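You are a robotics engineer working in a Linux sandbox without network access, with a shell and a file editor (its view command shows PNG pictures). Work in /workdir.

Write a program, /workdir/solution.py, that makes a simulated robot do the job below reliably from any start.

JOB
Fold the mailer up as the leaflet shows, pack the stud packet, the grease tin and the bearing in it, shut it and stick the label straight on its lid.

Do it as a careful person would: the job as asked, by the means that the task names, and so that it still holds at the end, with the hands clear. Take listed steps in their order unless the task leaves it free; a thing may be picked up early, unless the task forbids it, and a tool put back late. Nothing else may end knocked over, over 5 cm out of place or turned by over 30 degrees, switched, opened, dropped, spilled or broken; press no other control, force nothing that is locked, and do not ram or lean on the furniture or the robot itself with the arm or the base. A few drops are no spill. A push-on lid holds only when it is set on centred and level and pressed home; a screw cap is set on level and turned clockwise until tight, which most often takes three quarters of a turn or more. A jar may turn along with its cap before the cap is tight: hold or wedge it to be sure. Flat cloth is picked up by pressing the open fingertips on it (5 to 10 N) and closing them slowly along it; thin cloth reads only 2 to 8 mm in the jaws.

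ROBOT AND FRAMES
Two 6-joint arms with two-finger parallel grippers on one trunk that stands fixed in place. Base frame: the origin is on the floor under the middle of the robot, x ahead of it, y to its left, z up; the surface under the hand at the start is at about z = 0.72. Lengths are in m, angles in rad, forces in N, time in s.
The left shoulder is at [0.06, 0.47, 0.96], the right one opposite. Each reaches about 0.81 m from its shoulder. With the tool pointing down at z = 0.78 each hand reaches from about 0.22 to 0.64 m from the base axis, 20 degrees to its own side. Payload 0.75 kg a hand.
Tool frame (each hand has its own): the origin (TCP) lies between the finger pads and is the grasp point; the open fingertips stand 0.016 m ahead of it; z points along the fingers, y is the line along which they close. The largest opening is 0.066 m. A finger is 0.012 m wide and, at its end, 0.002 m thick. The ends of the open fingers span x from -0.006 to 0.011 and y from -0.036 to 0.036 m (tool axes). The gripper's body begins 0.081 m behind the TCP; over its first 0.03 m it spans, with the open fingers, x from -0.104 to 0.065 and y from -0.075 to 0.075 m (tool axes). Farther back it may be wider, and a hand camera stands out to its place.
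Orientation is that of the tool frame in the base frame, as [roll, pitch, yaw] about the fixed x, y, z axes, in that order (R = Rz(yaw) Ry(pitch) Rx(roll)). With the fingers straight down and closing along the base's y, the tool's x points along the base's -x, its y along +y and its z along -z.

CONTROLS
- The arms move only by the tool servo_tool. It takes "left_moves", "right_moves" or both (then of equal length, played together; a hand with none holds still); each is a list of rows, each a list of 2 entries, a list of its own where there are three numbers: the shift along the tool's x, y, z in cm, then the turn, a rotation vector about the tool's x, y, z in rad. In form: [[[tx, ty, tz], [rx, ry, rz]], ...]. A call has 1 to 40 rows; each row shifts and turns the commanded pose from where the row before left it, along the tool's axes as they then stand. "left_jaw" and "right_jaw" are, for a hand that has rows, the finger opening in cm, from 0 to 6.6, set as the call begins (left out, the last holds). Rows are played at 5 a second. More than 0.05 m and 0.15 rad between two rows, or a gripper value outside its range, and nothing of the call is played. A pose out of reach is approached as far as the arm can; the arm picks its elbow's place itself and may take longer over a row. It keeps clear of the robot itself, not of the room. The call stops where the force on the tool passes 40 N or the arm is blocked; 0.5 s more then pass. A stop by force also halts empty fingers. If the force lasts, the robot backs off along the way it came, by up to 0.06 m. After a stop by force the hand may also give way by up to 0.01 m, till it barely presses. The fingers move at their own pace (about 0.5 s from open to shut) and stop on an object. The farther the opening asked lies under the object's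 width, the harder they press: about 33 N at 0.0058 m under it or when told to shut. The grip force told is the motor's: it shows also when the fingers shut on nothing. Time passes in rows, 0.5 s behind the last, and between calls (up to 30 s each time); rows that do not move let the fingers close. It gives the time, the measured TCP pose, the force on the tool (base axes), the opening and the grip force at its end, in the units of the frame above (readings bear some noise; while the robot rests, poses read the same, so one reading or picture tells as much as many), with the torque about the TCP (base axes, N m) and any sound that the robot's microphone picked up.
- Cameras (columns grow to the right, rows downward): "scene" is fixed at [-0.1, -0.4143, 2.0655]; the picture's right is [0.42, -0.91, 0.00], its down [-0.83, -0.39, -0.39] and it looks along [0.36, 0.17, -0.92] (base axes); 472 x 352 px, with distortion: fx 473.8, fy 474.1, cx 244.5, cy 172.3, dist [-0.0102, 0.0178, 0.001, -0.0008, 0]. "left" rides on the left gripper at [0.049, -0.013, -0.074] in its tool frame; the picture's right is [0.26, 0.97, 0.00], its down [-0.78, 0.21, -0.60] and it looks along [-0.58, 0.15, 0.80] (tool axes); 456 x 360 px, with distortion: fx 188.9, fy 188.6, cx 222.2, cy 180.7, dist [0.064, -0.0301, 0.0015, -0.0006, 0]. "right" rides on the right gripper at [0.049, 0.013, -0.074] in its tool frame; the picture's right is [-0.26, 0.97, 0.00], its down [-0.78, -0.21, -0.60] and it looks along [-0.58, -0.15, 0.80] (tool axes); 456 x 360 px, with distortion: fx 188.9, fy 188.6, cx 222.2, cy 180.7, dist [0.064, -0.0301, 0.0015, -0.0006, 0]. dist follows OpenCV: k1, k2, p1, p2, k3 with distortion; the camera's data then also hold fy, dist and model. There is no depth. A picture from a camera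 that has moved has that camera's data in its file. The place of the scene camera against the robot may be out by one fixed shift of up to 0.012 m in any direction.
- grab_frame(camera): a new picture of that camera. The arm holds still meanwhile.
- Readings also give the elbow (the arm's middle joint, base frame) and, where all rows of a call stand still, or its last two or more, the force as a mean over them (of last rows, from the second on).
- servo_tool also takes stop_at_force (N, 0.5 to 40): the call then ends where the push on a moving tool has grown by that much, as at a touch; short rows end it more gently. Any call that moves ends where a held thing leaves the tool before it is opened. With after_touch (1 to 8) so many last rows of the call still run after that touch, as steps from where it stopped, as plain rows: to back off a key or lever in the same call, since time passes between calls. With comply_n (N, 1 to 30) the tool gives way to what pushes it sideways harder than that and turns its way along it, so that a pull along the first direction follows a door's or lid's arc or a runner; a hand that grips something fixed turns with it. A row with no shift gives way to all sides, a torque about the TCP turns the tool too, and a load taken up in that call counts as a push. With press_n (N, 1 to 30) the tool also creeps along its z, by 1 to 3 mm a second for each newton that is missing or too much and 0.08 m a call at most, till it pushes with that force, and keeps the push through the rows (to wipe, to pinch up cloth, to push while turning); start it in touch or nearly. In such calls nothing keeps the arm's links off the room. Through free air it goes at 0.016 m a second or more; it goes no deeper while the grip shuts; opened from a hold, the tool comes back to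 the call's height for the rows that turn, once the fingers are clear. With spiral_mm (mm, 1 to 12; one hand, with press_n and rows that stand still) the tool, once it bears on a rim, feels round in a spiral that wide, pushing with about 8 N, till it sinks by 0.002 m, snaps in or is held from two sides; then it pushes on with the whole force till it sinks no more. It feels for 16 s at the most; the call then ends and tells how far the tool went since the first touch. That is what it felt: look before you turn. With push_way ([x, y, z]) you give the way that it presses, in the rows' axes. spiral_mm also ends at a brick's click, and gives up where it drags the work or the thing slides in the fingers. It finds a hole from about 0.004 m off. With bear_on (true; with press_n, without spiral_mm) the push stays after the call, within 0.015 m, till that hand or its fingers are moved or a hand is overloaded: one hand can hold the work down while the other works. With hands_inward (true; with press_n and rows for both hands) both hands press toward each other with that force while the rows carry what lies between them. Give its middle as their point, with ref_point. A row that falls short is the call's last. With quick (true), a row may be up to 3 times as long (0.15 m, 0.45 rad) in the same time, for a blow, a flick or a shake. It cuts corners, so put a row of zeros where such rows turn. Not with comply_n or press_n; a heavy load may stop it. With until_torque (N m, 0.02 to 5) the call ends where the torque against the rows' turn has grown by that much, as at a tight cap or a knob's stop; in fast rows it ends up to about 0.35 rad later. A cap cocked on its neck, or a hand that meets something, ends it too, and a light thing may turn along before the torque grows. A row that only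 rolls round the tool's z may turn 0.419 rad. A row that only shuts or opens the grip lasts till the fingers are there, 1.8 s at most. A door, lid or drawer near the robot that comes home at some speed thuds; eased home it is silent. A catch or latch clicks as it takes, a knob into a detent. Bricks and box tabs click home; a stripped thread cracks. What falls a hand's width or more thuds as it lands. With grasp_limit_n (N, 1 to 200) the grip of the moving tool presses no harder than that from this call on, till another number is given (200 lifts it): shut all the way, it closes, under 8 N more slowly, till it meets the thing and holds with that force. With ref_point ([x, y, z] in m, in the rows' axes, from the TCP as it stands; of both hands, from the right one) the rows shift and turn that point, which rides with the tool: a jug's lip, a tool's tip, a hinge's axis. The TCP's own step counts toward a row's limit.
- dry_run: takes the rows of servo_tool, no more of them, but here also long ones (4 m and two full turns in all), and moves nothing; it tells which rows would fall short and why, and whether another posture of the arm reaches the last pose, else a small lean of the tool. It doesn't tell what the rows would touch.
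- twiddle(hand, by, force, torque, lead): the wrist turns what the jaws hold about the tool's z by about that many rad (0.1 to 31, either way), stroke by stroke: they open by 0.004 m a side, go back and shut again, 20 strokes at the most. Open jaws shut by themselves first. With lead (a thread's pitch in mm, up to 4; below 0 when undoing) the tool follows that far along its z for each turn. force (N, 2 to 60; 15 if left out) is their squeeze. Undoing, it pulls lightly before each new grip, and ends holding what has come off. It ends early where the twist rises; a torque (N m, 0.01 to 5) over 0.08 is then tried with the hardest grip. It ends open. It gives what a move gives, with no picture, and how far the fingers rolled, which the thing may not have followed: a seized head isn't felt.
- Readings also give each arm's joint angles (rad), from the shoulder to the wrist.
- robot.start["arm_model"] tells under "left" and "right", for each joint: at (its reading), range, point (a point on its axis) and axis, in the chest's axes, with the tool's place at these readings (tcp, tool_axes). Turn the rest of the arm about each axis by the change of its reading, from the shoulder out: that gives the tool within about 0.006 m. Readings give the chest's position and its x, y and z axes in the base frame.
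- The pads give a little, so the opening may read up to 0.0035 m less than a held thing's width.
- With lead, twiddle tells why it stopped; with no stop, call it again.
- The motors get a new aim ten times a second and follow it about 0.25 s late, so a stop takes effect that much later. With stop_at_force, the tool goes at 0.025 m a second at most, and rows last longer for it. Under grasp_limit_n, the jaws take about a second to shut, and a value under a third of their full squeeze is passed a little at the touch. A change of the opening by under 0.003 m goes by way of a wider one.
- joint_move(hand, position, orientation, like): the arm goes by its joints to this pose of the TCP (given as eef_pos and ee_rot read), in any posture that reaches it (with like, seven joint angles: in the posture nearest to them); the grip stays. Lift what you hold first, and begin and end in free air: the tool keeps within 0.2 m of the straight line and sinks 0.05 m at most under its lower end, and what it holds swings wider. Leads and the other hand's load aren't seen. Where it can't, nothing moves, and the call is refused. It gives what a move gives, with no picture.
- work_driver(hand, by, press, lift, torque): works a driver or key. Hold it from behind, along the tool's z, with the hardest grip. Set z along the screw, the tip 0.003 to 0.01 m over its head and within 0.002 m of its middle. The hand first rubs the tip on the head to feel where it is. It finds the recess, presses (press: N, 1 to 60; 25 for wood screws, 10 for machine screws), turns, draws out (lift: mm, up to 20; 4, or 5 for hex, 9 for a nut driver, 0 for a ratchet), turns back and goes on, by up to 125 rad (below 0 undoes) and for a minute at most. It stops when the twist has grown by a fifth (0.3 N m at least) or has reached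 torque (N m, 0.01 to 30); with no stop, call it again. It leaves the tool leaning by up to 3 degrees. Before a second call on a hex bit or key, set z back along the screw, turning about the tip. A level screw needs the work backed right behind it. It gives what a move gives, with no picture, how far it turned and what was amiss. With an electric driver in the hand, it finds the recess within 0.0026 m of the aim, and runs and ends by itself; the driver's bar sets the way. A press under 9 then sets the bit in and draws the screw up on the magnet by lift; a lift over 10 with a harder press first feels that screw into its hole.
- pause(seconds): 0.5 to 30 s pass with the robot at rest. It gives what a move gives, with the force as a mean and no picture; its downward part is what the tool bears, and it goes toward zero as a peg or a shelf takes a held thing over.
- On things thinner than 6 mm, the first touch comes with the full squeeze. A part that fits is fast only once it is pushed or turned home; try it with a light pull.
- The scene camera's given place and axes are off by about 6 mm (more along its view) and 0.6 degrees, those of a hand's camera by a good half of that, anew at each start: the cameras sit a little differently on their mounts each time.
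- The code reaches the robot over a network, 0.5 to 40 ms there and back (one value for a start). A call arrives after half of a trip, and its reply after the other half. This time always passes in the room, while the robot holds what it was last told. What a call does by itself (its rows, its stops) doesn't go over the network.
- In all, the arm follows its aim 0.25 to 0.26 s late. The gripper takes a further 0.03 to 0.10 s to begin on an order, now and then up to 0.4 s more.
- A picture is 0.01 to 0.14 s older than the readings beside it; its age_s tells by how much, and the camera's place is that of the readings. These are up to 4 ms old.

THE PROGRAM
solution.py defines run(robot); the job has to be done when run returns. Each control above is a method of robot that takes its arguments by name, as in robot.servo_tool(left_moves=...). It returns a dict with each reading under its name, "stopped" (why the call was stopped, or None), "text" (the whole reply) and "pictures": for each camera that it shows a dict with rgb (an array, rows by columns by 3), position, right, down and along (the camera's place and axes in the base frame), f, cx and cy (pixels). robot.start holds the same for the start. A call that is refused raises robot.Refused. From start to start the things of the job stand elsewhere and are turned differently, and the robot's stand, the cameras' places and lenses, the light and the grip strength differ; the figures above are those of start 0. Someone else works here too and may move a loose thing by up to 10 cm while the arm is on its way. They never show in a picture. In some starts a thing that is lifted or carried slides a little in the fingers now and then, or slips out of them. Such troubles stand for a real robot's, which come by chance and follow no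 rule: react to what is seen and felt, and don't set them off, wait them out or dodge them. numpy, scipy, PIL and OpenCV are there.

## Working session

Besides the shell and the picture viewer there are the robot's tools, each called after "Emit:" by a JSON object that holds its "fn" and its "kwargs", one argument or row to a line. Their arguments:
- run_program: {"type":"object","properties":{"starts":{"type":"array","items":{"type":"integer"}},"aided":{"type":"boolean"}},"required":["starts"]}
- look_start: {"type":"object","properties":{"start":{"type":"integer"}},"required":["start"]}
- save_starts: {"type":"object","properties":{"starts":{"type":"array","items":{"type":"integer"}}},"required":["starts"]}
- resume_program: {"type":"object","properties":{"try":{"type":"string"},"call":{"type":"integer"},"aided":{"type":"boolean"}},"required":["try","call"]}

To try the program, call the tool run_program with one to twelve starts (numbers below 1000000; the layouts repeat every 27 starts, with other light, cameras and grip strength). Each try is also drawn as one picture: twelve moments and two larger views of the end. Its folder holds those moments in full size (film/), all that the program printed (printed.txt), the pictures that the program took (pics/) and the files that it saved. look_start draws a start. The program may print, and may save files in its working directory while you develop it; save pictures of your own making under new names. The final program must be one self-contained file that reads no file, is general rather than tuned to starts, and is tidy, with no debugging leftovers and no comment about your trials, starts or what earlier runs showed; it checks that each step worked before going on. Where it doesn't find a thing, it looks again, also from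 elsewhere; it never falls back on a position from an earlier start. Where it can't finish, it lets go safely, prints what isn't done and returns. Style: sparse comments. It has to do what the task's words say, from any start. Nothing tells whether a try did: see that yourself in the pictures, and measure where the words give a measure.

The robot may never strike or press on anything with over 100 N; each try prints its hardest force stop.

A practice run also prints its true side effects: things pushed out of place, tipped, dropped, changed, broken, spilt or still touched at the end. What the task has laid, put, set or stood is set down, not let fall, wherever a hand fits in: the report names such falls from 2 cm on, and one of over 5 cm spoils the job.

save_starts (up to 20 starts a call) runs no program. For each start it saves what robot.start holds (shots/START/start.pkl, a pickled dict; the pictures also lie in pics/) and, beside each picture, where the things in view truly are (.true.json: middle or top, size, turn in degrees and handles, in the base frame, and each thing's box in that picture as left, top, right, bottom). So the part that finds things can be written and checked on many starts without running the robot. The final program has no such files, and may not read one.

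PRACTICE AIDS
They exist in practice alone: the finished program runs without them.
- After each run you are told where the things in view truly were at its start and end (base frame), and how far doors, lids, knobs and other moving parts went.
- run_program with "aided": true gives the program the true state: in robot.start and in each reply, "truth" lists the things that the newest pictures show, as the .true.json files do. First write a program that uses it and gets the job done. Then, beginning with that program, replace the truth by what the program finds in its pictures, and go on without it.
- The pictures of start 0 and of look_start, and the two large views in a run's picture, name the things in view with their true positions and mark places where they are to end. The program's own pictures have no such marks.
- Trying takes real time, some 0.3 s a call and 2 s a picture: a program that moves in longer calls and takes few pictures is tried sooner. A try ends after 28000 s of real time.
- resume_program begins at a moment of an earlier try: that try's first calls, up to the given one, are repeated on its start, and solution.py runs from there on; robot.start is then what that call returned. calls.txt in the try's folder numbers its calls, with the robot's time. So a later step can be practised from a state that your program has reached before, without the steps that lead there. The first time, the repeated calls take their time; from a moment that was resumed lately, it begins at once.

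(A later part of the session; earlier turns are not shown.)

```bash
cd /workdir && cat src/d_fold.py
```

```text
from c_bench import *

SIDE_WALL = (84, -15, 28, 0, 13, 270)
OFF_SIDE_WALL = [SIDE_WALL, (85, -25, 110, 0, 13, 270), (170, -25, 140, 0, 5, 270)]
SIDE_TOP = (83.5, 0, 68, -62, 0, 180)
PINNED = pushing(SIDE_TOP, 0, 0, -24)
OFF_SIDE_TOP = [shifted(SIDE_TOP, 2, 0, 8), shifted(SIDE_TOP, 90, 0, 50)]
SIDE_STATES = [(90, 87, 93), (0, 0, 0), *product((0, 15, 30, 50), (0, 38), (12, 40, 70))]


def on_finger(pose, opening, way):
    """The pose that puts one open finger, the one further against way, where the given pose has its tips."""
    across = pose_frame(pose)[:3, 1]
    return shifted(pose, *(across * np.sign(across @ way) * opening / 2))


def unwound(path):
    path = np.array(path)
    path[:, 5] = np.unwrap(path[:, 5], period=360)
    return list(path)


def on_side(angle, push=2, inward=0):
    """Fingertips (u, z, push_u, push_z) that carry the far edge of a side which stands at this angle."""
    cos, sin = heading(angle)
    return 88.2 + 124 * cos, 124 * sin - 9.5, -push * sin - inward * cos, push * cos - inward * sin


def spanning(back, front, lean, force):
    """The pose in which the fingers, coming from the side, touch these two points."""
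    across = unit(back - front)
    up = np.cross(U, across)
    cos, sin = heading(lean)
    along = -(cos * up + sin * U)
    return pushing(frame_pose(frame((back + front) / 2 + 5 * sin * up, np.c_[np.cross(-across, along), -across, along]), 180), *force)


def lid_frame(angle):
    return frame((-8, 53, 62.4), turn(U * np.radians(angle)))


def roof(angle, tuck, opening, reach, down=0, forward=0):
    """One finger on the lid and one so far out on the tuck, with the push in the lid's axes."""
    cos, sin = heading(tuck)
    v, z = 1.5 * cos - reach * sin, 100.3 + reach * cos + 1.5 * sin
    contacts = carry(lid_frame(angle), [(0, 1.5, z - np.sqrt(opening ** 2 - (1.5 - v) ** 2)), (0, v, z)])
    return spanning(*contacts, np.interp(angle, (0, 40), (62, 50)), lid_frame(angle)[:3, :3] @ (0, -forward, -down))


def on_tuck(angle, tuck):
    """A pinch on the tuck from the side, with the lid and the tuck at these angles."""
    ridge = carry(lid_frame(angle), (60, 0, 100.3))
    return swung(full((*(ridge + 33 * Z), -85, 0, 0)), ridge, U, angle + tuck)


def palm(angle, force):
    back = carry(lid_frame(angle), (0, 1.5, 45.5))
    return spanning(back, back - 66 * np.r_[0, heading(-10)], 50, (0, 0, -force))


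class Folder(Bench):
    def at_station(self, within):
        return np.all(np.abs(self.mailer.place - self.station) < within)

    def hold(self, arm, pose, press, jaw=0):
        self.go(arm, [raised(pose, 70), raised(pose, 9)], jaw=jaw)
        self.go(arm, [pose, pushing(pose, 0, 0, -press / 2), pushing(pose, 0, 0, -press)], 4)

    def slide(self):
        """Slide the flat blank toward its station under two fingertips, turning it by 40 degrees at most."""
        start = self.mailer.place
        start[2] = -90 + wrap(start[2] + 90)
        angle = np.clip(-90 - start[2], -40, 40)
        end = self.station if abs(angle) < 40 else np.r_[(400, -10) - 33 * heading(start[2] + angle + 90), start[2] + angle]
        paths = {}
        for arm in self.arms:
            spot = np.r_[(0, 20) - 85 * arm.side * heading(90 - start[2] - angle / 2), 3]
            tips = [carry(flat(*place), spot) for place in np.linspace(start, end, 4)]
            lean_x = np.interp(tips[0][0], (240, 400), (-10, 10))
            lean_y = arm.side * np.interp(arm.side * tips[0][1], (100, 250), (22, 50))
            paths[arm] = [full((*tip, lean_x, lean_y, 0)) for tip in tips]
        self.move({arm: [raised(path[0], 90), raised(path[0], 9)] for arm, path in paths.items()}, jaws=dict.fromkeys(self.arms, 0))
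        self.move({arm: [path[0], pushing(path[0], 0, 0, -8)] for arm, path in paths.items()}, 4)
        self.move({arm: [pushing(p, *(3 * unit(path[-1] - path[0])[:2]), -8) for p in path] for arm, path in paths.items()}, 10)
        self.move({arm: [path[-1], raised(path[-1], 60)] for arm, path in paths.items()}, 15)
        self.mailer.place = end.copy()

    def tow(self):
        """Draw the mailer to its station by its front wall."""
        cos, sin = heading(self.mailer.folds["front"])
        grasp = (26, -51.5 - 44 * cos, 1.5 + 44 * sin, -8, 0, 180)
        way = [shifted(grasp, 120, -20, 80, -10, 15), shifted(grasp, 0, -12, 45, 0, 18), shifted(grasp, 0, 0, 20, 0, 8), grasp]
        self.go(self.left, way, 15, 30)
        self.grip(self.left, 0)
        self.mailer.place = self.station.copy()
        self.go(self.left, raised(grasp, 1), 12)
        self.grip(self.left, 30)
        self.go(self.left, way[::-1])

    def least_y(self):
        """How far to the right the label feeder lets the mailer lie."""
        return min(carry(flat(*self.things["label"]), 45 * V)[1], -340) + 415

    def bring_to(self, station):
        self.station = np.maximum(station, (0, self.least_y(), -90))
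        step = self.tow if self.mailer.folds["front"] > 50 else self.slide
        self.achieve("the mailer can't be put in place", step, lambda: self.look() and self.at_station((8, 12, 3.5)), 9)

    def attempt(self, what, step, done, tries=4):
        """Achieve a step for which the mailer has to lie at its station."""
        def in_place():
            if not self.at_station((16, 24, 7)):
                self.bring_to(self.station)
            step()

        self.achieve(what, in_place, done, tries)

    def pinch_up(self, arm, edge, outward, spin, tilt, length, squeeze, press):
        """Bend a flat flap up: one finger stands behind its hinge, the other catches its edge, and the hand rolls.
        Tells how much farther out the fingers should have stood."""
        out, gap = np.r_[heading(outward), 0], 0.43 * (66 - length)
        pivot = np.r_[edge, 3] + out * (gap - 66)
        level = raised(swung(np.r_[pivot + 33 * out, 0, 0, spin], pivot, out, tilt), 5 * abs(heading(tilt)[1]))

        def rolled(roll, rise, force=0, inward=0):
            rise += max(0, -3 - 66 * heading(roll)[1])
            pose = swung(level, pivot + out * gap / 2, np.cross(out, Z), roll)
            return pushing(shifted(pose, *(rise * Z - inward * out)), *(-force * Z - inward * out / 2))

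        def heights():
            pose = relative(self.mailer.place, arm.pose())
            return np.array([on_finger(pose, 66, way * out * (arm.side, 1, 1))[2] for way in (-1, 1)])

        self.go(arm, [rolled(0, 60), rolled(0, 7)], jaw=66)
        self.settle(arm, 1.2)
        self.go(arm, [rolled(2, 0), rolled(2, 0, 10)], 3)
        inner = heights()[0]
        self.go(arm, [rolled(-7, 0, 10), rolled(-7, -1, 10, 3)], 3)
        step = heights()[1] - inner
        roll = np.degrees((step + 0.3) / 66)
        for _ in range(3):
            self.go(arm, rolled(roll, 0, press, 3), 3)
            slack = np.diff(heights())[0] - step
            if slack > 0:
                break
            roll += np.degrees((0.4 - slack) / 66)
        self.grip(arm, 50, squeeze)
        margin = arm.opening - max(length - 1.5, 54)
        correction = 2 if arm.opening < 51 else min(margin - 2.5, 0) / 2
        if margin > 0:
            self.go(arm, [rolled(roll, -1, press, 3) for roll in np.linspace(0, 35, 8)], 3)
            roll = 35
        self.go(arm, rolled(roll, 0, 3), jaw=arm.opening + 4, grasp_limit_n=200)
        self.go(arm, rolled(roll, 3), jaw=66)
        self.go(arm, [rolled(roll, 30), rolled(0, 60)], 15)
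        return correction

    def start_flap(self, arm, flap, edge, outward, *pinch):
        def step():
            nonlocal edge
            edge = edge + heading(outward) * self.pinch_up(arm, edge, outward, *pinch)
            self.mailer.folds[flap] = 10

        if not self.mailer.lifted(flap):
            self.attempt("a flap doesn't lift off the table", step, lambda: self.look(flap) and self.mailer.lifted(flap), 8)

    def push_front(self):
        holder = (30, 42, 4, -40, 0, 90)

        def finger(angle, radius, push, inward=0, drop=0):
            cos, sin = heading(angle)
            return (20, -51.5 - radius * cos, 1.5 + radius * sin - drop, -15, np.interp(angle, (0, 30, 60), (3, 7, 20)), 180,
                    0, inward * cos + push * sin, push * cos - inward * sin)

        self.hold(self.right, holder, 22)
        self.go(self.left, [(20, -119, z, -15, -5, 180) for z in (70, 10)], jaw=0)
        self.go(self.left, (20, -118, 3, -15, -5, 180), 4)
        for path in ([finger(14, 62, 0, 10, 12), finger(30, 62, 7, 10, 12), finger(45, 62, 7, 6, 12), finger(60, 62, 7, 3, 12)],
                     [finger(angle, 45, 8.4) for angle in range(75, 136, 15)]):
            self.work({self.left: path, self.right: [pushing(holder, 0, -0.7 * p[7], -22) for p in path]}, 8)
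        self.wait(10)
        away = [finger(125, 45, 7), finger(110, 45, 5), finger(90, 45, 2), finger(60, 45, 0), (20, -80, 110, -15, 20, 180)]
        self.work({self.left: away, self.right: pushing(holder, 0, 0, -15)}, 15)
        self.go(self.right, [raised(holder, 10), raised(holder, 80)])
        self.mailer.folds["front"] = 83

    def carry_back(self):
        """Fold the back wall by carrying the lid over by its wing."""
        left, right = self.arms
        near, far = (65, 8, 4, -45, 0, 90), (185, 0, 4, -20, 0, 0)
        flat_grasp = np.array([110, 176, 1.5, -90, 0, -90])
        arc = unwound([swung(swung(flat_grasp, (77, 0, 1.5), -V, 40 - angle * 7 / 17), (0, 51.5, 1.5), U, angle) for angle in range(0, 146, 5)])
        under = [on_finger((u, 176, z, -50, 0, -90), 24, Z) for u, z in ((134, 10), (134, 3.5), (120, 3.5))]
        self.hold(right, near, 15)
        self.go(left, [(134, 150, 100, -50, 0, 90), (134, 150, 100, -50, 0, -90), under[0]], jaw=24)
        self.go(left, under[1:] + arc[:1], 5)
        self.grip(left, 0, 12)
        if left.opening < 1:
            raise Failed("the wing isn't in the fingers")
        self.go(left, arc[1:20])
        self.go(left, arc[18:7:-1])
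        self.go(right, [shifted(near, 5, 0, 11), shifted(near, 85, 0, 56)], 15)
        self.hold(right, far, 22, 66)
        self.go(left, arc[9:25])
        self.go(left, arc[25:])
        self.wait(10)
        self.go(left, arc[28:14:-1])
        self.grip(left, 40)
        self.mailer.folds.update({"back": 75, "lid": 1, ("wing", -1): 2})
        self.go(left, [shifted(arc[15], 5, 0, 45), shifted(arc[15], 45, 0, 70), (210, 30, 170, -40, 0, 180)])
        self.go(right, [raised(far, 5), raised(far, 60)])

    def raise_wall(self, wall, angle, fold, flap, *pinch):
        folds = self.mailer.folds

        def step():
            self.start_flap(self.left, flap, *pinch)
            fold()

        self.attempt(f"the {wall} wall isn't up", step, lambda: self.look(wall) and folds[wall] > angle)

    def raise_walls(self):
        self.raise_wall("front", 72, self.push_front, "front", (30, -111.5), -90, 180, -10, 59, 11, 20)
        self.bring_to(NEAR_STATION)
        self.raise_wall("back", 62, self.carry_back, ("wing", -1), (128, 168), 0, 90, 20, 51, 8, 15)
        self.bring_to(STATION)

    def pinch_front_ear(self, arm):
        """Sweep a front ear round with one finger and pinch it against its wall."""
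        def jaws(angle, radius=32, behind=4, force=0):
            ahead = heading(angle + 90)
            return np.r_[(85, -75) + radius * heading(angle) - behind * ahead, 28, -44, 0, 174, force * ahead]

        pinch = (52, -50, 28, -44, 0, 174)
        self.go(arm, [raised(jaws(0, 70, 22), 10), jaws(0, behind=20)], 20, 40)
        self.go(arm, [jaws(0)] + [jaws(angle, force=3) for angle in np.linspace(15, 90, 6)] + [jaws(135, 45, 0, 2)], 8)
        self.go(arm, pinch, jaw=0)
        self.wait(1)
        self.go(arm, shifted(pinch, 0, 6), jaw=40)
        self.go(arm, [jaws(90, behind=6), jaws(70, behind=20), raised(jaws(70, behind=70), 10)], 12)
        self.mailer.folds["front ear", arm.side] = 92

    def sweep_back_ear(self, arm):
        cos, sin = heading(self.mailer.folds["back"])
        root, inward = np.array([85, 51.5 + 20 * cos, 1.5 + 20 * sin]), np.array([0, -sin, cos])

        def finger(angle, radius=36, behind=6, force=0):
            along, ahead = (np.array([U, inward]).T @ heading(a) for a in (angle, angle + 90))
            yaw = np.interp(angle, (60, 160), (0, -18))
            return np.r_[root + along * radius - ahead * behind, -58 * heading(yaw), 90 + yaw, ahead * force]

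        self.go(arm, [(180, 0, 70, -50, 0, 120), shifted(finger(0, 62, 18), 0, 0, 8, 6), finger(0, behind=16)], 20, 0)
        self.go(arm, [finger(0)] + [finger(angle, force=3) for angle in np.linspace(15, 90, 6)], 8)
        self.go(arm, [finger(angle, force=3) for angle in np.linspace(105, 162, 5)], 8)
        self.wait(6)
        self.go(arm, [finger(140, force=2), finger(115, force=1), finger(90, behind=10), finger(70, behind=20), shifted(finger(70, behind=55), 0, 0, 18, 8)], 15)
        self.mailer.folds["back ear", arm.side] = 88
        self.mailer.folds["back"] -= 6

    def fold_ears(self, arm):
        holder, floor = self.other(arm), (45, -15, 4, -10, 5, 270)
        ears = {("front ear", arm.side): self.pinch_front_ear, ("back ear", arm.side): self.sweep_back_ear}
        above = [shifted(floor, 115, 0, 106), raised(floor, 106)]

        def unfolded():
            return [ear for ear in ears if self.mailer.folds[ear] < 65]

        def step():
            self.work({holder: above, arm: (190, -40, 80, -44, 0, 174)})
            self.hold(holder, floor, 20)
            for ear in unfolded():
                ears[ear](arm)
            self.work({holder: [raised(floor, 6)] + above[::-1], arm: (190, 0, 90, -50, 0, 120)})

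        self.attempt("an ear isn't folded in", step, lambda: self.look(*ears) and not unfolded())

    def hold_ears(self, arm):
        """Press on a side's ears and draw them together until the walls stand upright. Tells the way off."""
        def walls():
            return np.array([self.mailer.folds["front"], self.mailer.folds["back"]])

        def ends():
            return 51.5 + (42.5, -46) @ heading(walls())

        def pose(force):
            level = full((70, np.diff(spread)[0] / 2, heights.mean(), -60, 0, 180))
            return pushing(swung(level, level[:3], U, np.clip(bearing((spread.sum(), *np.diff(heights))), -18, 10)), 0, 0, -force)

        spread, heights = 33 + ends() - ends().mean(), np.array([61.0, 61])
        self.go(arm, [shifted(pose(0), 90, 0, 45), raised(pose(0), 12)], jaw=66)
        self.settle(arm, 1.5)
        self.go(arm, [pose(0), pose(14)], 5)
        for _ in range(7):
            missing = np.clip(88 - walls(), -4, 9)
            if np.abs(missing).max() < 2.8:
                break
            spread, heights = np.maximum(spread - 0.9 * missing, ends() - 4), heights - 0.4 * np.minimum(missing, 5)
            self.go(arm, pose(18), jaw=spread.sum())
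            self.mailer.folds.update(zip(("front", "back"), walls() + missing))
            self.look(arms=[self.other(arm)])
        return [pose(0), (80, -10, 88, -60, 0, 180), (170, -20, 100, -40, 0, 180)]

    def hold_side(self, arm):
        """Grip a finished side wall. Tells the way off."""
        self.go(arm, OFF_SIDE_WALL[::-1], 20, 30)
        self.grip(arm, 0)
        self.go(arm, pushing(SIDE_WALL, -2, 0, -20))
        self.look(arms=[self.other(arm)])
        return OFF_SIDE_WALL

    def scoop_side(self, arm):
        """Get the fingers under a side's lifted edge and swing the whole side up. Tells whether it came freely."""
        def fingers(u, z, push_u=0, push_z=0):
            return u, -18, z, -21, 0, 180, push_u, 0, push_z

        self.go(arm, [fingers(226, 70), fingers(224, 10)], jaw=40)
        self.settle(arm, 1.5)
        self.go(arm, [fingers(221, 4), fingers(*on_side(6, 0, 4))], 3)
        self.go(arm, [fingers(*on_side(angle, 2, inward)) for angle, inward in ((12, 4), (20, 4), (35, 4), (50, 3), (65, 1), (78, 0))], 8)
        free = arm.lag() < 10
        self.go(arm, [fingers(*on_side(60, 1)), fingers(*on_side(40, 0)), fingers(225, 60)], 15)
        self.mailer.folds.update({("outer", arm.side): 29, ("inner", arm.side): 15})
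        self.look(("outer", arm.side), arms=[arm])
        return free and self.mailer.folds["outer", arm.side] > 20

    def roll_side(self, arm):
        """Roll a raised side over the ears with the inner finger and close the fingers round it. Tells whether it went in."""
        def finger(u, z, push_u=0, push_z=0, lean=8):
            return on_finger((u, -15, z, -lean, np.interp(u, (120, 200), (13, 0)), 270, push_u, 0, push_z), 66, U)

        self.go(arm, [finger(225, 130), finger(215, 50)], jaw=66)
        if self.mailer.folds["outer", arm.side] < 42:
            self.go(arm, [finger(*on_side(angle)) for angle in (30, 50, 65)], 8)
            if arm.lag() > 10:
                self.go(arm, [finger(*on_side(40, 0)), finger(225, 80)], 15)
                return False
            self.go(arm, [finger(*on_side(80)), finger(84, 112, -3), finger(66, 108, -3, -1)], 8)
        else:
            self.go(arm, [finger(145, 35), finger(104, 52, -4), finger(94, 68, -4)], 8)
        self.go(arm, [finger(84, 80, -3, -1), finger(77, 76, -9, -8), finger(72, 68, -5, -14, lean=4)], 5)
        for stage in ((70, 58, 3, -12), (70, 45, 8, -5), (72, 28, 7, -2)):
            self.go(arm, finger(*stage, lean=0), 5)
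            if arm.pose()[2] > stage[1] + 13:
                self.go(arm, [finger(80, 85), finger(110, 95), finger(190, 130)], 10)
                return False
        for jaw in (66, 56, 46, 36, 26):
            self.go(arm, shifted(SIDE_WALL, jaw / 2 - 16), jaw=jaw)
        return True

    def click_side(self, arm):
        """Pinch a rolled side and rock it until its tab clicks home."""
        def rocked(lean, force=0):
            return pushing(shifted(SIDE_WALL, np.clip(lean / 5, -2, 1), 0, 0, lean), -force, 0, -force)

        clicks = self.clicks
        for _ in range(3):
            self.go(arm, shifted(SIDE_WALL, -4), 8, 0)
            self.go(arm, rocked(-10))
            self.go(arm, rocked(5, 5))
            self.go(arm, rocked(11, 8))
            if self.clicks > clicks:
                break
            self.go(arm, shifted(SIDE_WALL, -2), jaw=26)
        self.go(arm, SIDE_WALL, jaw=30)
        self.go(arm, OFF_SIDE_WALL)

    def press_side(self, arm):
        lean = (-55, 0, 180)
        self.go(arm, [(160, 0, 105, *lean), (72, 0, 78, *lean)], jaw=20)
        for force in (10, 18, 26):
            self.go(arm, [(72, 0, 62, *lean, 0, 0, -force)], 5)
        self.go(arm, [(72, 0, 62, *lean), (80, 0, 85, *lean), (170, -20, 100, -40, 0, 180)], 15)

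    def lock_side(self, arm, hold):
        hinges = outer, _, inner = [(name, arm.side) for name in ("outer", "top", "inner")]
        folds, holder, clicks = self.mailer.folds, self.other(arm), self.clicks

        def step():
            self.start_flap(arm, inner, (215, -22), 0, 270, 0, 59, 9, 15)
            way_off = hold(holder)
            if folds[outer] > 80:
                self.go(arm, OFF_SIDE_WALL[::-1], 20, 30)
            if folds[outer] > 80 or (folds[outer] > 20 or self.scoop_side(arm)) and self.roll_side(arm):
                folds.update(zip(hinges, SIDE_STATES[0]))
                self.click_side(arm)
                self.press_side(arm)
            self.go(holder, way_off[0], jaw=holder.opening + 14)
            self.go(holder, way_off[1:])

        def locked():
            self.look()
            if folds[outer] < 85 or self.clicks == clicks:
                self.look(among=[dict(zip(hinges, angles)) for angles in SIDE_STATES], views=[FROM_FRONT])
            return folds[outer] > 80 and self.clicks > clicks

        self.attempt(f"the {arm.name} side wall hasn't locked", step, locked, 5)
        self.mailer.fix({name: 88 for name in hinges + [("front ear", arm.side), ("back ear", arm.side)]})

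    def crease_tuck(self):
        left, right = self.arms
        wall, grasp = (30, -53, 38, -35, 0, 180), full((40, 63.3, 198.4, -85, 0, 0))
        arc = unwound([swung(grasp, (0, 61.3, 162.4), U, a) for a in np.linspace(0, 125, 13)])
        self.go(left, [shifted(wall, 130, 0, 70), shifted(wall, 35, 0, 40), wall], 15, 30)
        self.grip(left, 0)
        self.go(left, pushing(wall, 0, 0, -12))
        self.go(right, [(165, 20, 185, -62, 0, 130), shifted(grasp, 110)], jaw=40)
        self.go(right, grasp, 15)
        self.grip(right, 0)
        self.go(right, arc[1:])
        self.go(right, arc[11:6:-1])
        self.grip(right, 24)
        self.go(right, [shifted(arc[7], 120), (170, 30, 165, -62, 0, 180)], 15)
        self.go(left, wall, jaw=24)
        self.go(left, [shifted(wall, 35, 0, 40), shifted(wall, 130, 0, 70)])
        self.mailer.folds["tuck"] = 64

    def sweep_wing(self, arm):
        """Sweep a wing round with the front finger and pinch it against the lid."""
        def jaws(u, v, push_u=0, push_v=0):
            return np.r_[u, v + 33, 110, -62, 0, 180, push_u, push_v, 0]

        holder, floor = self.other(arm), (25, -8, 4, 0, 16, 270)
        way = [(170, -42, 110, 0, 25, 270), (25, -42, 90, 0, 25, 270), (25, -14, 45, 0, 20, 270), raised(floor, 9)]
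        self.work({holder: way, arm: [shifted(jaws(165, 55), 0, 0, 20, 22), shifted(jaws(152, 92), 0, 0, 0, 22), jaws(108, 92)]}, 20, {holder: 0, arm: 66})
        self.go(holder, [floor, pushing(floor, 0, 0, -11), pushing(floor, 0, 0, -22)], 4)
        self.go(arm, [jaws(108, 62), jaws(107, 42, -1, -4), jaws(103, 27, -3, -4), jaws(94, 20, -5, -3), jaws(79, 20, -6), jaws(60, 28, -5, 2),
                      jaws(46, 33, -3, 2)], 8)
        self.go(arm, jaws(42, 23), jaw=0)
        self.wait(1)
        self.go(arm, jaws(50, 3), 8, 66)
        self.go(arm, raised(jaws(180, 3), 10), 15)
        self.go(holder, way[::-1], 20)
        self.mailer.folds["wing", arm.side] = 92

    def fold_flaps(self):
        def folded(flap, angle):
            return self.look(flap, views=(FROM_LOW, FROM_FRONT)) and self.mailer.folds[flap] > angle

        self.bring_to(LID_STATION)
        self.attempt("the tuck flap isn't creased", self.crease_tuck, lambda: folded("tuck", 35))
        for arm in self.arms[::-1]:
            self.attempt("a wing isn't folded in", lambda: self.sweep_wing(arm), lambda: folded(("wing", arm.side), 82))

    def crease_lid(self):
        """Bend the lid forward by its ridge and let it spring back."""
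        stages = (-4, 62, 0, 0), (0, 78, 6, 0), (15, 78, 7, 2), (30, 72, 5, 3), (41, 68, 3, 4), (28, 62, 0, 2), (8, 62, 0, 0)
        path = [roof(angle, tuck, 29, 16, *push) for angle, tuck, *push in stages]
        self.go(self.left, [shifted(path[0], 150, 24, 14), shifted(path[0], 0, 24, 14)], jaw=29)
        self.go(self.left, path[:5], 6)
        self.go(self.left, path[5:], 8)
        self.go(self.left, [shifted(path[-1], 0, 20, 18), shifted(path[-1], 150, 20, 18)])
        self.mailer.folds["lid"] = 15

    def pin_side(self, arm):
        self.go(arm, [shifted(SIDE_TOP, 90, 0, 50), shifted(SIDE_TOP, 12, 0, 10), shifted(SIDE_TOP, 1, 0, 4)], 20, 66)
        self.settle(arm)
        self.go(arm, [SIDE_TOP, pushing(SIDE_TOP, 0, 0, -12), PINNED], 4)

    def lid_angle(self):
        return self.mailer.folds["lid"] + self.mailer.folds["back"] - 90

    def raise_lid(self):
        """Bend a lid that has failed to shut back up by its tuck."""
        left, right = self.arms
        arc = [on_tuck(*angles) for angles in [*np.linspace((self.lid_angle(), self.mailer.folds["tuck"]), (-32, 110), 9), (-12, 85), (8, 60)]]
        self.pin_side(left)
        self.go(right, shifted(arc[0], 110), jaw=50)
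        self.go(right, arc[0], 15)
        self.grip(right, 0)
        self.go(right, arc[1:], 8)
        self.peek()
        self.grip(right, 30)
        self.work({left: OFF_SIDE_TOP, right: [shifted(arc[-1], 120), (170, 30, 165, -62, 0, 180)]}, 15)
        self.mailer.folds.update(lid=15, tuck=64)

    def steer(self, path, pace, jaw=None, trims=0):
        """Move the left hand on the lid. Whenever the springy card leaves a finger, the robot halts and both hands let up."""
        for _ in range(5):
            try:
                self.go(self.left, path, pace, jaw)
                return self.settle(self.left, 4, trims)
            except Slipped:
                self.go(self.right, PINNED)
                path, trims = poses(path)[-1], 0

    def lower_lid(self):
        """Bring the lid down with one finger while the other steers the tuck in."""
        (left, right), folds = self.arms, self.mailer.folds
        start = min(self.lid_angle() - 2, 50)
        touch = roof(start, min(folds["tuck"], 75), 66, 33)
        self.pin_side(right)
        self.go(left, [shifted(touch, 150, 14, 22), shifted(touch, 0, 14, 22)], jaw=66)
        self.steer([touch, roof(start + 2, 76, 66, 33, 2), roof(start + 5, 90, 66, 33, 4)], 4)
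        self.peek()
        for angle, tuck, opening in zip(np.linspace(min(start + 10, 55), 68, 5), (126, 120, 120, 118, 113), (45.5, 49, 49, 50, 53)):
            self.steer(roof(angle, tuck, opening, 33, 4, np.interp(angle, (25, 45), (0, 6))), 6, opening + 1, 2)
            self.peek()
        self.steer(roof(69, 113, 53, 33, 4, 8), 6)
        for angle, force in ((72, 13), (80, 14), (90, 16), (90, 25)):
            self.steer(palm(angle, force), 3, 66)
            self.peek()
            if left.pose()[2] > left.aim[2] + 8:
                break
        else:
            self.wait(15)
        self.go(left, [palm(angle, 0), raised(palm(angle, 0), 20)], 3)
        self.go(left, shifted(palm(90, 0), 0, 30, 85), 15)
        self.work({left: shifted(palm(90, 0), 130, 30, 85), right: OFF_SIDE_TOP})
        folds.update({"lid": 91, "tuck": 88, ("wing", -1): 90, ("wing", 1): 90})

    def square_up(self):
        """Draw the shut mailer toward the robot between the hands and press its front and back upright."""
        def clamp(path):
            return {arm: [(u, -arm.side * v, z, -45, 0, 180, 0, arm.side * force, 0) for u, v, z, force in path] for arm in self.arms}

        way, squeeze = [(90, 60, 110, 0), (0, 76, 80, 0), (-14, 74, 48, 0)], [(-14, 63, 48, force) for force in (0, 3, 6, 9)]
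        self.work(clamp(way), 20, dict.fromkeys(self.arms, 0))
        self.work(clamp(squeeze), 4)
        self.mailer.place[0] = 345
        self.work(clamp(squeeze[-1:]), 8)
        self.work(clamp(squeeze[1:]))
        self.wait(8)
        self.work(clamp(squeeze[::-1] + way[1::-1]), 10)

    def shut(self):
        def lid_beyond(angle):
            return self.look("lid", "tuck", views=[FROM_LOW]) and self.lid_angle() > angle

        def close():
            if 28 < self.lid_angle() < 155 - self.mailer.folds["tuck"]:
                self.achieve("the lid can't be raised again", self.raise_lid, lambda: not lid_beyond(28), 2)
            self.lower_lid()

        self.attempt("the lid isn't creased", self.crease_lid, lambda: lid_beyond(4))
        self.achieve("the lid doesn't stay shut", close, lambda: lid_beyond(85), 5)
        self.achieve("the lid has come open", self.square_up, lambda: lid_beyond(85), 1)
```

```bash
cd /workdir && diff old/solution_100.py old/solution_117.py
```

```text
303c303
<         """Follow the paths at pace mm a row. Tells whether a stop that was asked for ended it."""
---
>         """Follow the paths at pace mm a row."""
318c318
<                 for arm in plans:
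---
>                 for arm in self.arms if reply["stopped"] else plans:
320,321d319
<                 if reply["stopped"] and "stop_at_force" in options:
<                     return True
324d321
<         return False
792c789
<             self.anchor(arm, shifted(arm.aim, 0, 0, max(10, 240 - arm.aim[2])))
---
>             self.anchor(arm, arm.drawn_in(raised(arm.aim, max(10, 240 - arm.aim[2]))))
882a880,882
> SIDE_TOP = (83.5, 0, 68, -62, 0, 180)
> PINNED = pushing(SIDE_TOP, 0, 0, -24)
> OFF_SIDE_TOP = [shifted(SIDE_TOP, 2, 0, 8), shifted(SIDE_TOP, 90, 0, 50)]
924a925,930
> def on_tuck(angle, tuck):
>     """A pinch on the tuck from the side, with the lid and the tuck at these angles."""
>     ridge = carry(lid_frame(angle), (60, 0, 100.3))
>     return swung(full((*(ridge + 33 * Z), -85, 0, 0)), ridge, U, angle + tuck)
> 
> 
1322a1329,1359
>     def pin_side(self, arm):
>         self.go(arm, [shifted(SIDE_TOP, 90, 0, 50), shifted(SIDE_TOP, 12, 0, 10), shifted(SIDE_TOP, 1, 0, 4)], 20, 66)
>         self.settle(arm)
>         self.go(arm, [SIDE_TOP, pushing(SIDE_TOP, 0, 0, -12), PINNED], 4)
> 
>     def lid_angle(self):
>         return self.mailer.folds["lid"] + self.mailer.folds["back"] - 90
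> 
>     def raise_lid(self):
>         """Bend a lid that has failed to shut back up by its tuck."""
>         left, right = self.arms
>         arc = [on_tuck(*angles) for angles in [*np.linspace((self.lid_angle(), self.mailer.folds["tuck"]), (-32, 110), 9), (-12, 85), (8, 60)]]
>         self.pin_side(left)
>         self.go(right, shifted(arc[0], 110), jaw=50)
>         self.go(right, arc[0], 15)
>         self.grip(right, 0)
>         self.go(right, arc[1:], 8)
>         self.grip(right, 30)
>         self.work({left: OFF_SIDE_TOP, right: [shifted(arc[-1], 120), (170, 30, 165, -62, 0, 180)]}, 15)
>         self.mailer.folds.update(lid=15, tuck=64)
> 
>     def steer(self, path, pace, jaw=None, trims=0):
>         """Move the left hand on the lid. Whenever the springy card leaves a finger, the robot halts and both hands let up."""
>         for _ in range(5):
>             try:
>                 self.go(self.left, path, pace, jaw)
>                 return self.settle(self.left, 4, trims)
>             except Slipped:
>                 self.go(self.right, PINNED)
>                 path, trims = poses(path)[-1], 0
> 
1326,1330c1363,1365
<         start, tuck = min(folds["lid"] + folds["back"] - 92, 50), min(folds["tuck"], 75)
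<         pin, touch = (84, 0, 63.5, -45, 0, 90), roof(start, tuck, 66, 33)
<         self.go(right, [shifted(pin, 90, 0, 50), shifted(pin, 12, 0, 10), shifted(pin, 1, 0, 4)], 20, 0)
<         self.settle(right)
<         self.go(right, [pin, pushing(pin, 0, 0, -12), pushing(pin, 0, 0, -24)], 4)
---
>         start = min(self.lid_angle() - 2, 50)
>         touch = roof(start, min(folds["tuck"], 75), 66, 33)
>         self.pin_side(right)
1332,1338c1367,1372
<         self.go(left, [touch, roof(start + 2, 76, 66, 33, 2), roof(start + 5, 90, 66, 33, 4)], 4)
<         for angle in np.linspace(min(start + 10, 55), 68, 5):
<             with suppress(Slipped):  # The tuck leaves the fingers as it enters the mailer.
<                 self.go(left, roof(angle, 113, 53, 33, 4, np.interp(angle, (25, 45), (0, 6))), 6, 54)
<                 self.settle(left, 4, 2)
<         for angle, force in ((70, 10), (80, 12), (90, 15), (90, 25)):
<             self.go(left, palm(angle, force), 3, 66)
---
>         self.steer([touch, roof(start + 2, 76, 66, 33, 2), roof(start + 5, 90, 66, 33, 4)], 4)
>         for angle, tuck, opening in zip(np.linspace(min(start + 10, 55), 68, 5), (126, 120, 120, 118, 113), (45.5, 49, 49, 50, 53)):
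>             self.steer(roof(angle, tuck, opening, 33, 4, np.interp(angle, (25, 45), (0, 6))), 6, opening + 1, 2)
>         self.steer(roof(69, 113, 53, 33, 4, 8), 6)
>         for angle, force in ((72, 13), (80, 14), (90, 16), (90, 25)):
>             self.steer(palm(angle, force), 3, 66)
1344c1378,1379
<         self.work({left: [raised(palm(angle, 0), 30), shifted(palm(angle, 0), 130, 0, 80)], right: [shifted(pin, 2, 0, 8), shifted(pin, 90, 0, 50)]})
---
>         self.go(left, shifted(palm(90, 0), 0, 30, 85), 15)
>         self.work({left: shifted(palm(90, 0), 130, 30, 85), right: OFF_SIDE_TOP})
1363c1398,1403
<             return self.look("lid", "tuck", views=[FROM_LOW]) and self.mailer.folds["lid"] + self.mailer.folds["back"] - 90 > angle
---
>             return self.look("lid", "tuck", views=[FROM_LOW]) and self.lid_angle() > angle
> 
>         def close():
>             if 28 < self.lid_angle() < 155 - self.mailer.folds["tuck"]:
>                 self.achieve("the lid can't be raised again", self.raise_lid, lambda: not lid_beyond(28), 2)
>             self.lower_lid()
1366c1406
<         self.achieve("the lid doesn't stay shut", self.lower_lid, lambda: lid_beyond(85), 5)
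---
>         self.achieve("the lid doesn't stay shut", close, lambda: lid_beyond(85), 5)
1372c1412
<                (430, -100, 205), (270, -100, 205), (235, 160, 190), (235, 10, 190), (480, 160, 170), (350, 300, 170)]
---
>                (430, -100, 205), (270, -100, 205), (235, 160, 190), (235, 10, 190), (480, 160, 170), (520, 300, 160), (520, 410, 160), (350, 300, 170)]
1382,1383c1422,1423
<     wall, line = max(WALL_X, x + 28), max(350, y + 50 if x < 520 else 0)
<     blocks = ([wall], range(-300, 481, 15), 400), (range(500, 650, 15), [480], 260), (range(200, 490, 12), np.arange(line, 440, 12), 60)
---
>     wall, end, line = max(WALL_X, x + 28), max(480, y + 28), max(350, y + 50 if x < 520 else 0)
>     blocks = ([wall], range(-300, 481, 15), 400), (range(500, 650, 15), [end], 260), (range(200, 490, 12), np.arange(line, 440, 12), 60)
1434,1435c1474,1476
<         way = unit((400, 0.7 * self.things[name][1] - 30) - self.things[name][:2])
<         point, obstacles = self.things[name][:2] + 8 * way, self.obstacles(name)
---
>         place = self.things[name]
>         way = unit((400, 0.7 * place[1] - 30) - place[:2])
>         point, obstacles = place[:2] + 8 * way, self.obstacles(name)
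1441,1443c1482,1487
<                 self.travel(arm, raised(end, 60), 0)
<                 self.move({arm: [raised(pose, 15), pose, pushing(pose, 0, 0, -8), pushing(end, *(3 * way), -8), end, raised(end, 60)]}, 6)
<                 self.things[name] = self.things[name] + (*(65 * way), 0)
---
>                 self.travel(arm, raised(end, 60))
>                 self.glance(arm)
>                 if np.abs(self.things[name] - place)[:2].max() < 5:
>                     self.grip(arm, 0)
>                     self.move({arm: [raised(pose, 15), pose, pushing(pose, 0, 0, -8), pushing(end, *(3 * way), -8), end, raised(end, 60)]}, 6)
>                     self.things[name] = place + (*(65 * way), 0)
1467c1511
<         for attempt in range(7):
---
>         for attempt in range(10):
1473c1517
<             if self.close_in(arm, name, grasp, wary=attempt < 4):
---
>             if self.close_in(arm, name, grasp, wary=attempt < 7):
1493c1537
<         self.survey(names, THING_VIEWS, (STAND_X, WALL_X), (-300, 450))
---
>         self.survey(names, THING_VIEWS, (STAND_X, WALL_X + 40), (-300, 520))
1610c1654
<     label_hold = None
---
>     label_hold, pinches = None, ()
1630c1674
<         """The figures of a pinch that fits between the feeder and the robot's stand."""
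---
>         """The figures of a pinch that fits between the feeder and the robot's body, and is unlike those that have missed."""
1636,1637c1680,1683
<                 options.append((room + min(room, 2) + lean / 4.5 - tilt / 15 - abs(v) / 10 - 4 * (v > 0), v, lean, tilt))
<         for _, v, *angles in sorted(options, reverse=True)[:40]:
---
>                 cost = tilt / 15 + abs(v) / 10 + 4 * (v > 0) + 3 * self.pinches.count((v > 0, tilt))
>                 options.append((cost - room - min(room, 2) - lean / 4.5, v, lean, tilt))
>         way = [(10, 0, height + z) for z in range(46, -5, -10)] + [(0, 0, height), (0, 0, height + 15)]
>         for margin, (_, v, lean, tilt) in product((10, 5, 0), sorted(options)[:40]):
1639,1640c1685,1687
<                 if self.admits(self.right, [placed(facing(label, v), shifted(label_pinch(v, *angles), 10, 0, height + z)) for z in range(46, -5, -5)]):
<                     return v, *angles
---
>                 if self.admits(self.right, [placed(facing(label, v) - (margin, 0, 0), shifted(label_pinch(v, lean, tilt), *by)) for by in way]):
>                     self.pinches += ((v > 0, tilt),)
>                     return v, lean, tilt
1652a1700
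>         self.settle(right, 3, 2)
1699c1747
<         self.achieve("the label isn't on the lid", self.lay_label, lambda: self.label_error() is not None)
---
>         self.achieve("the label isn't on the lid", self.lay_label, lambda: self.label_error() is not None, 5)
```

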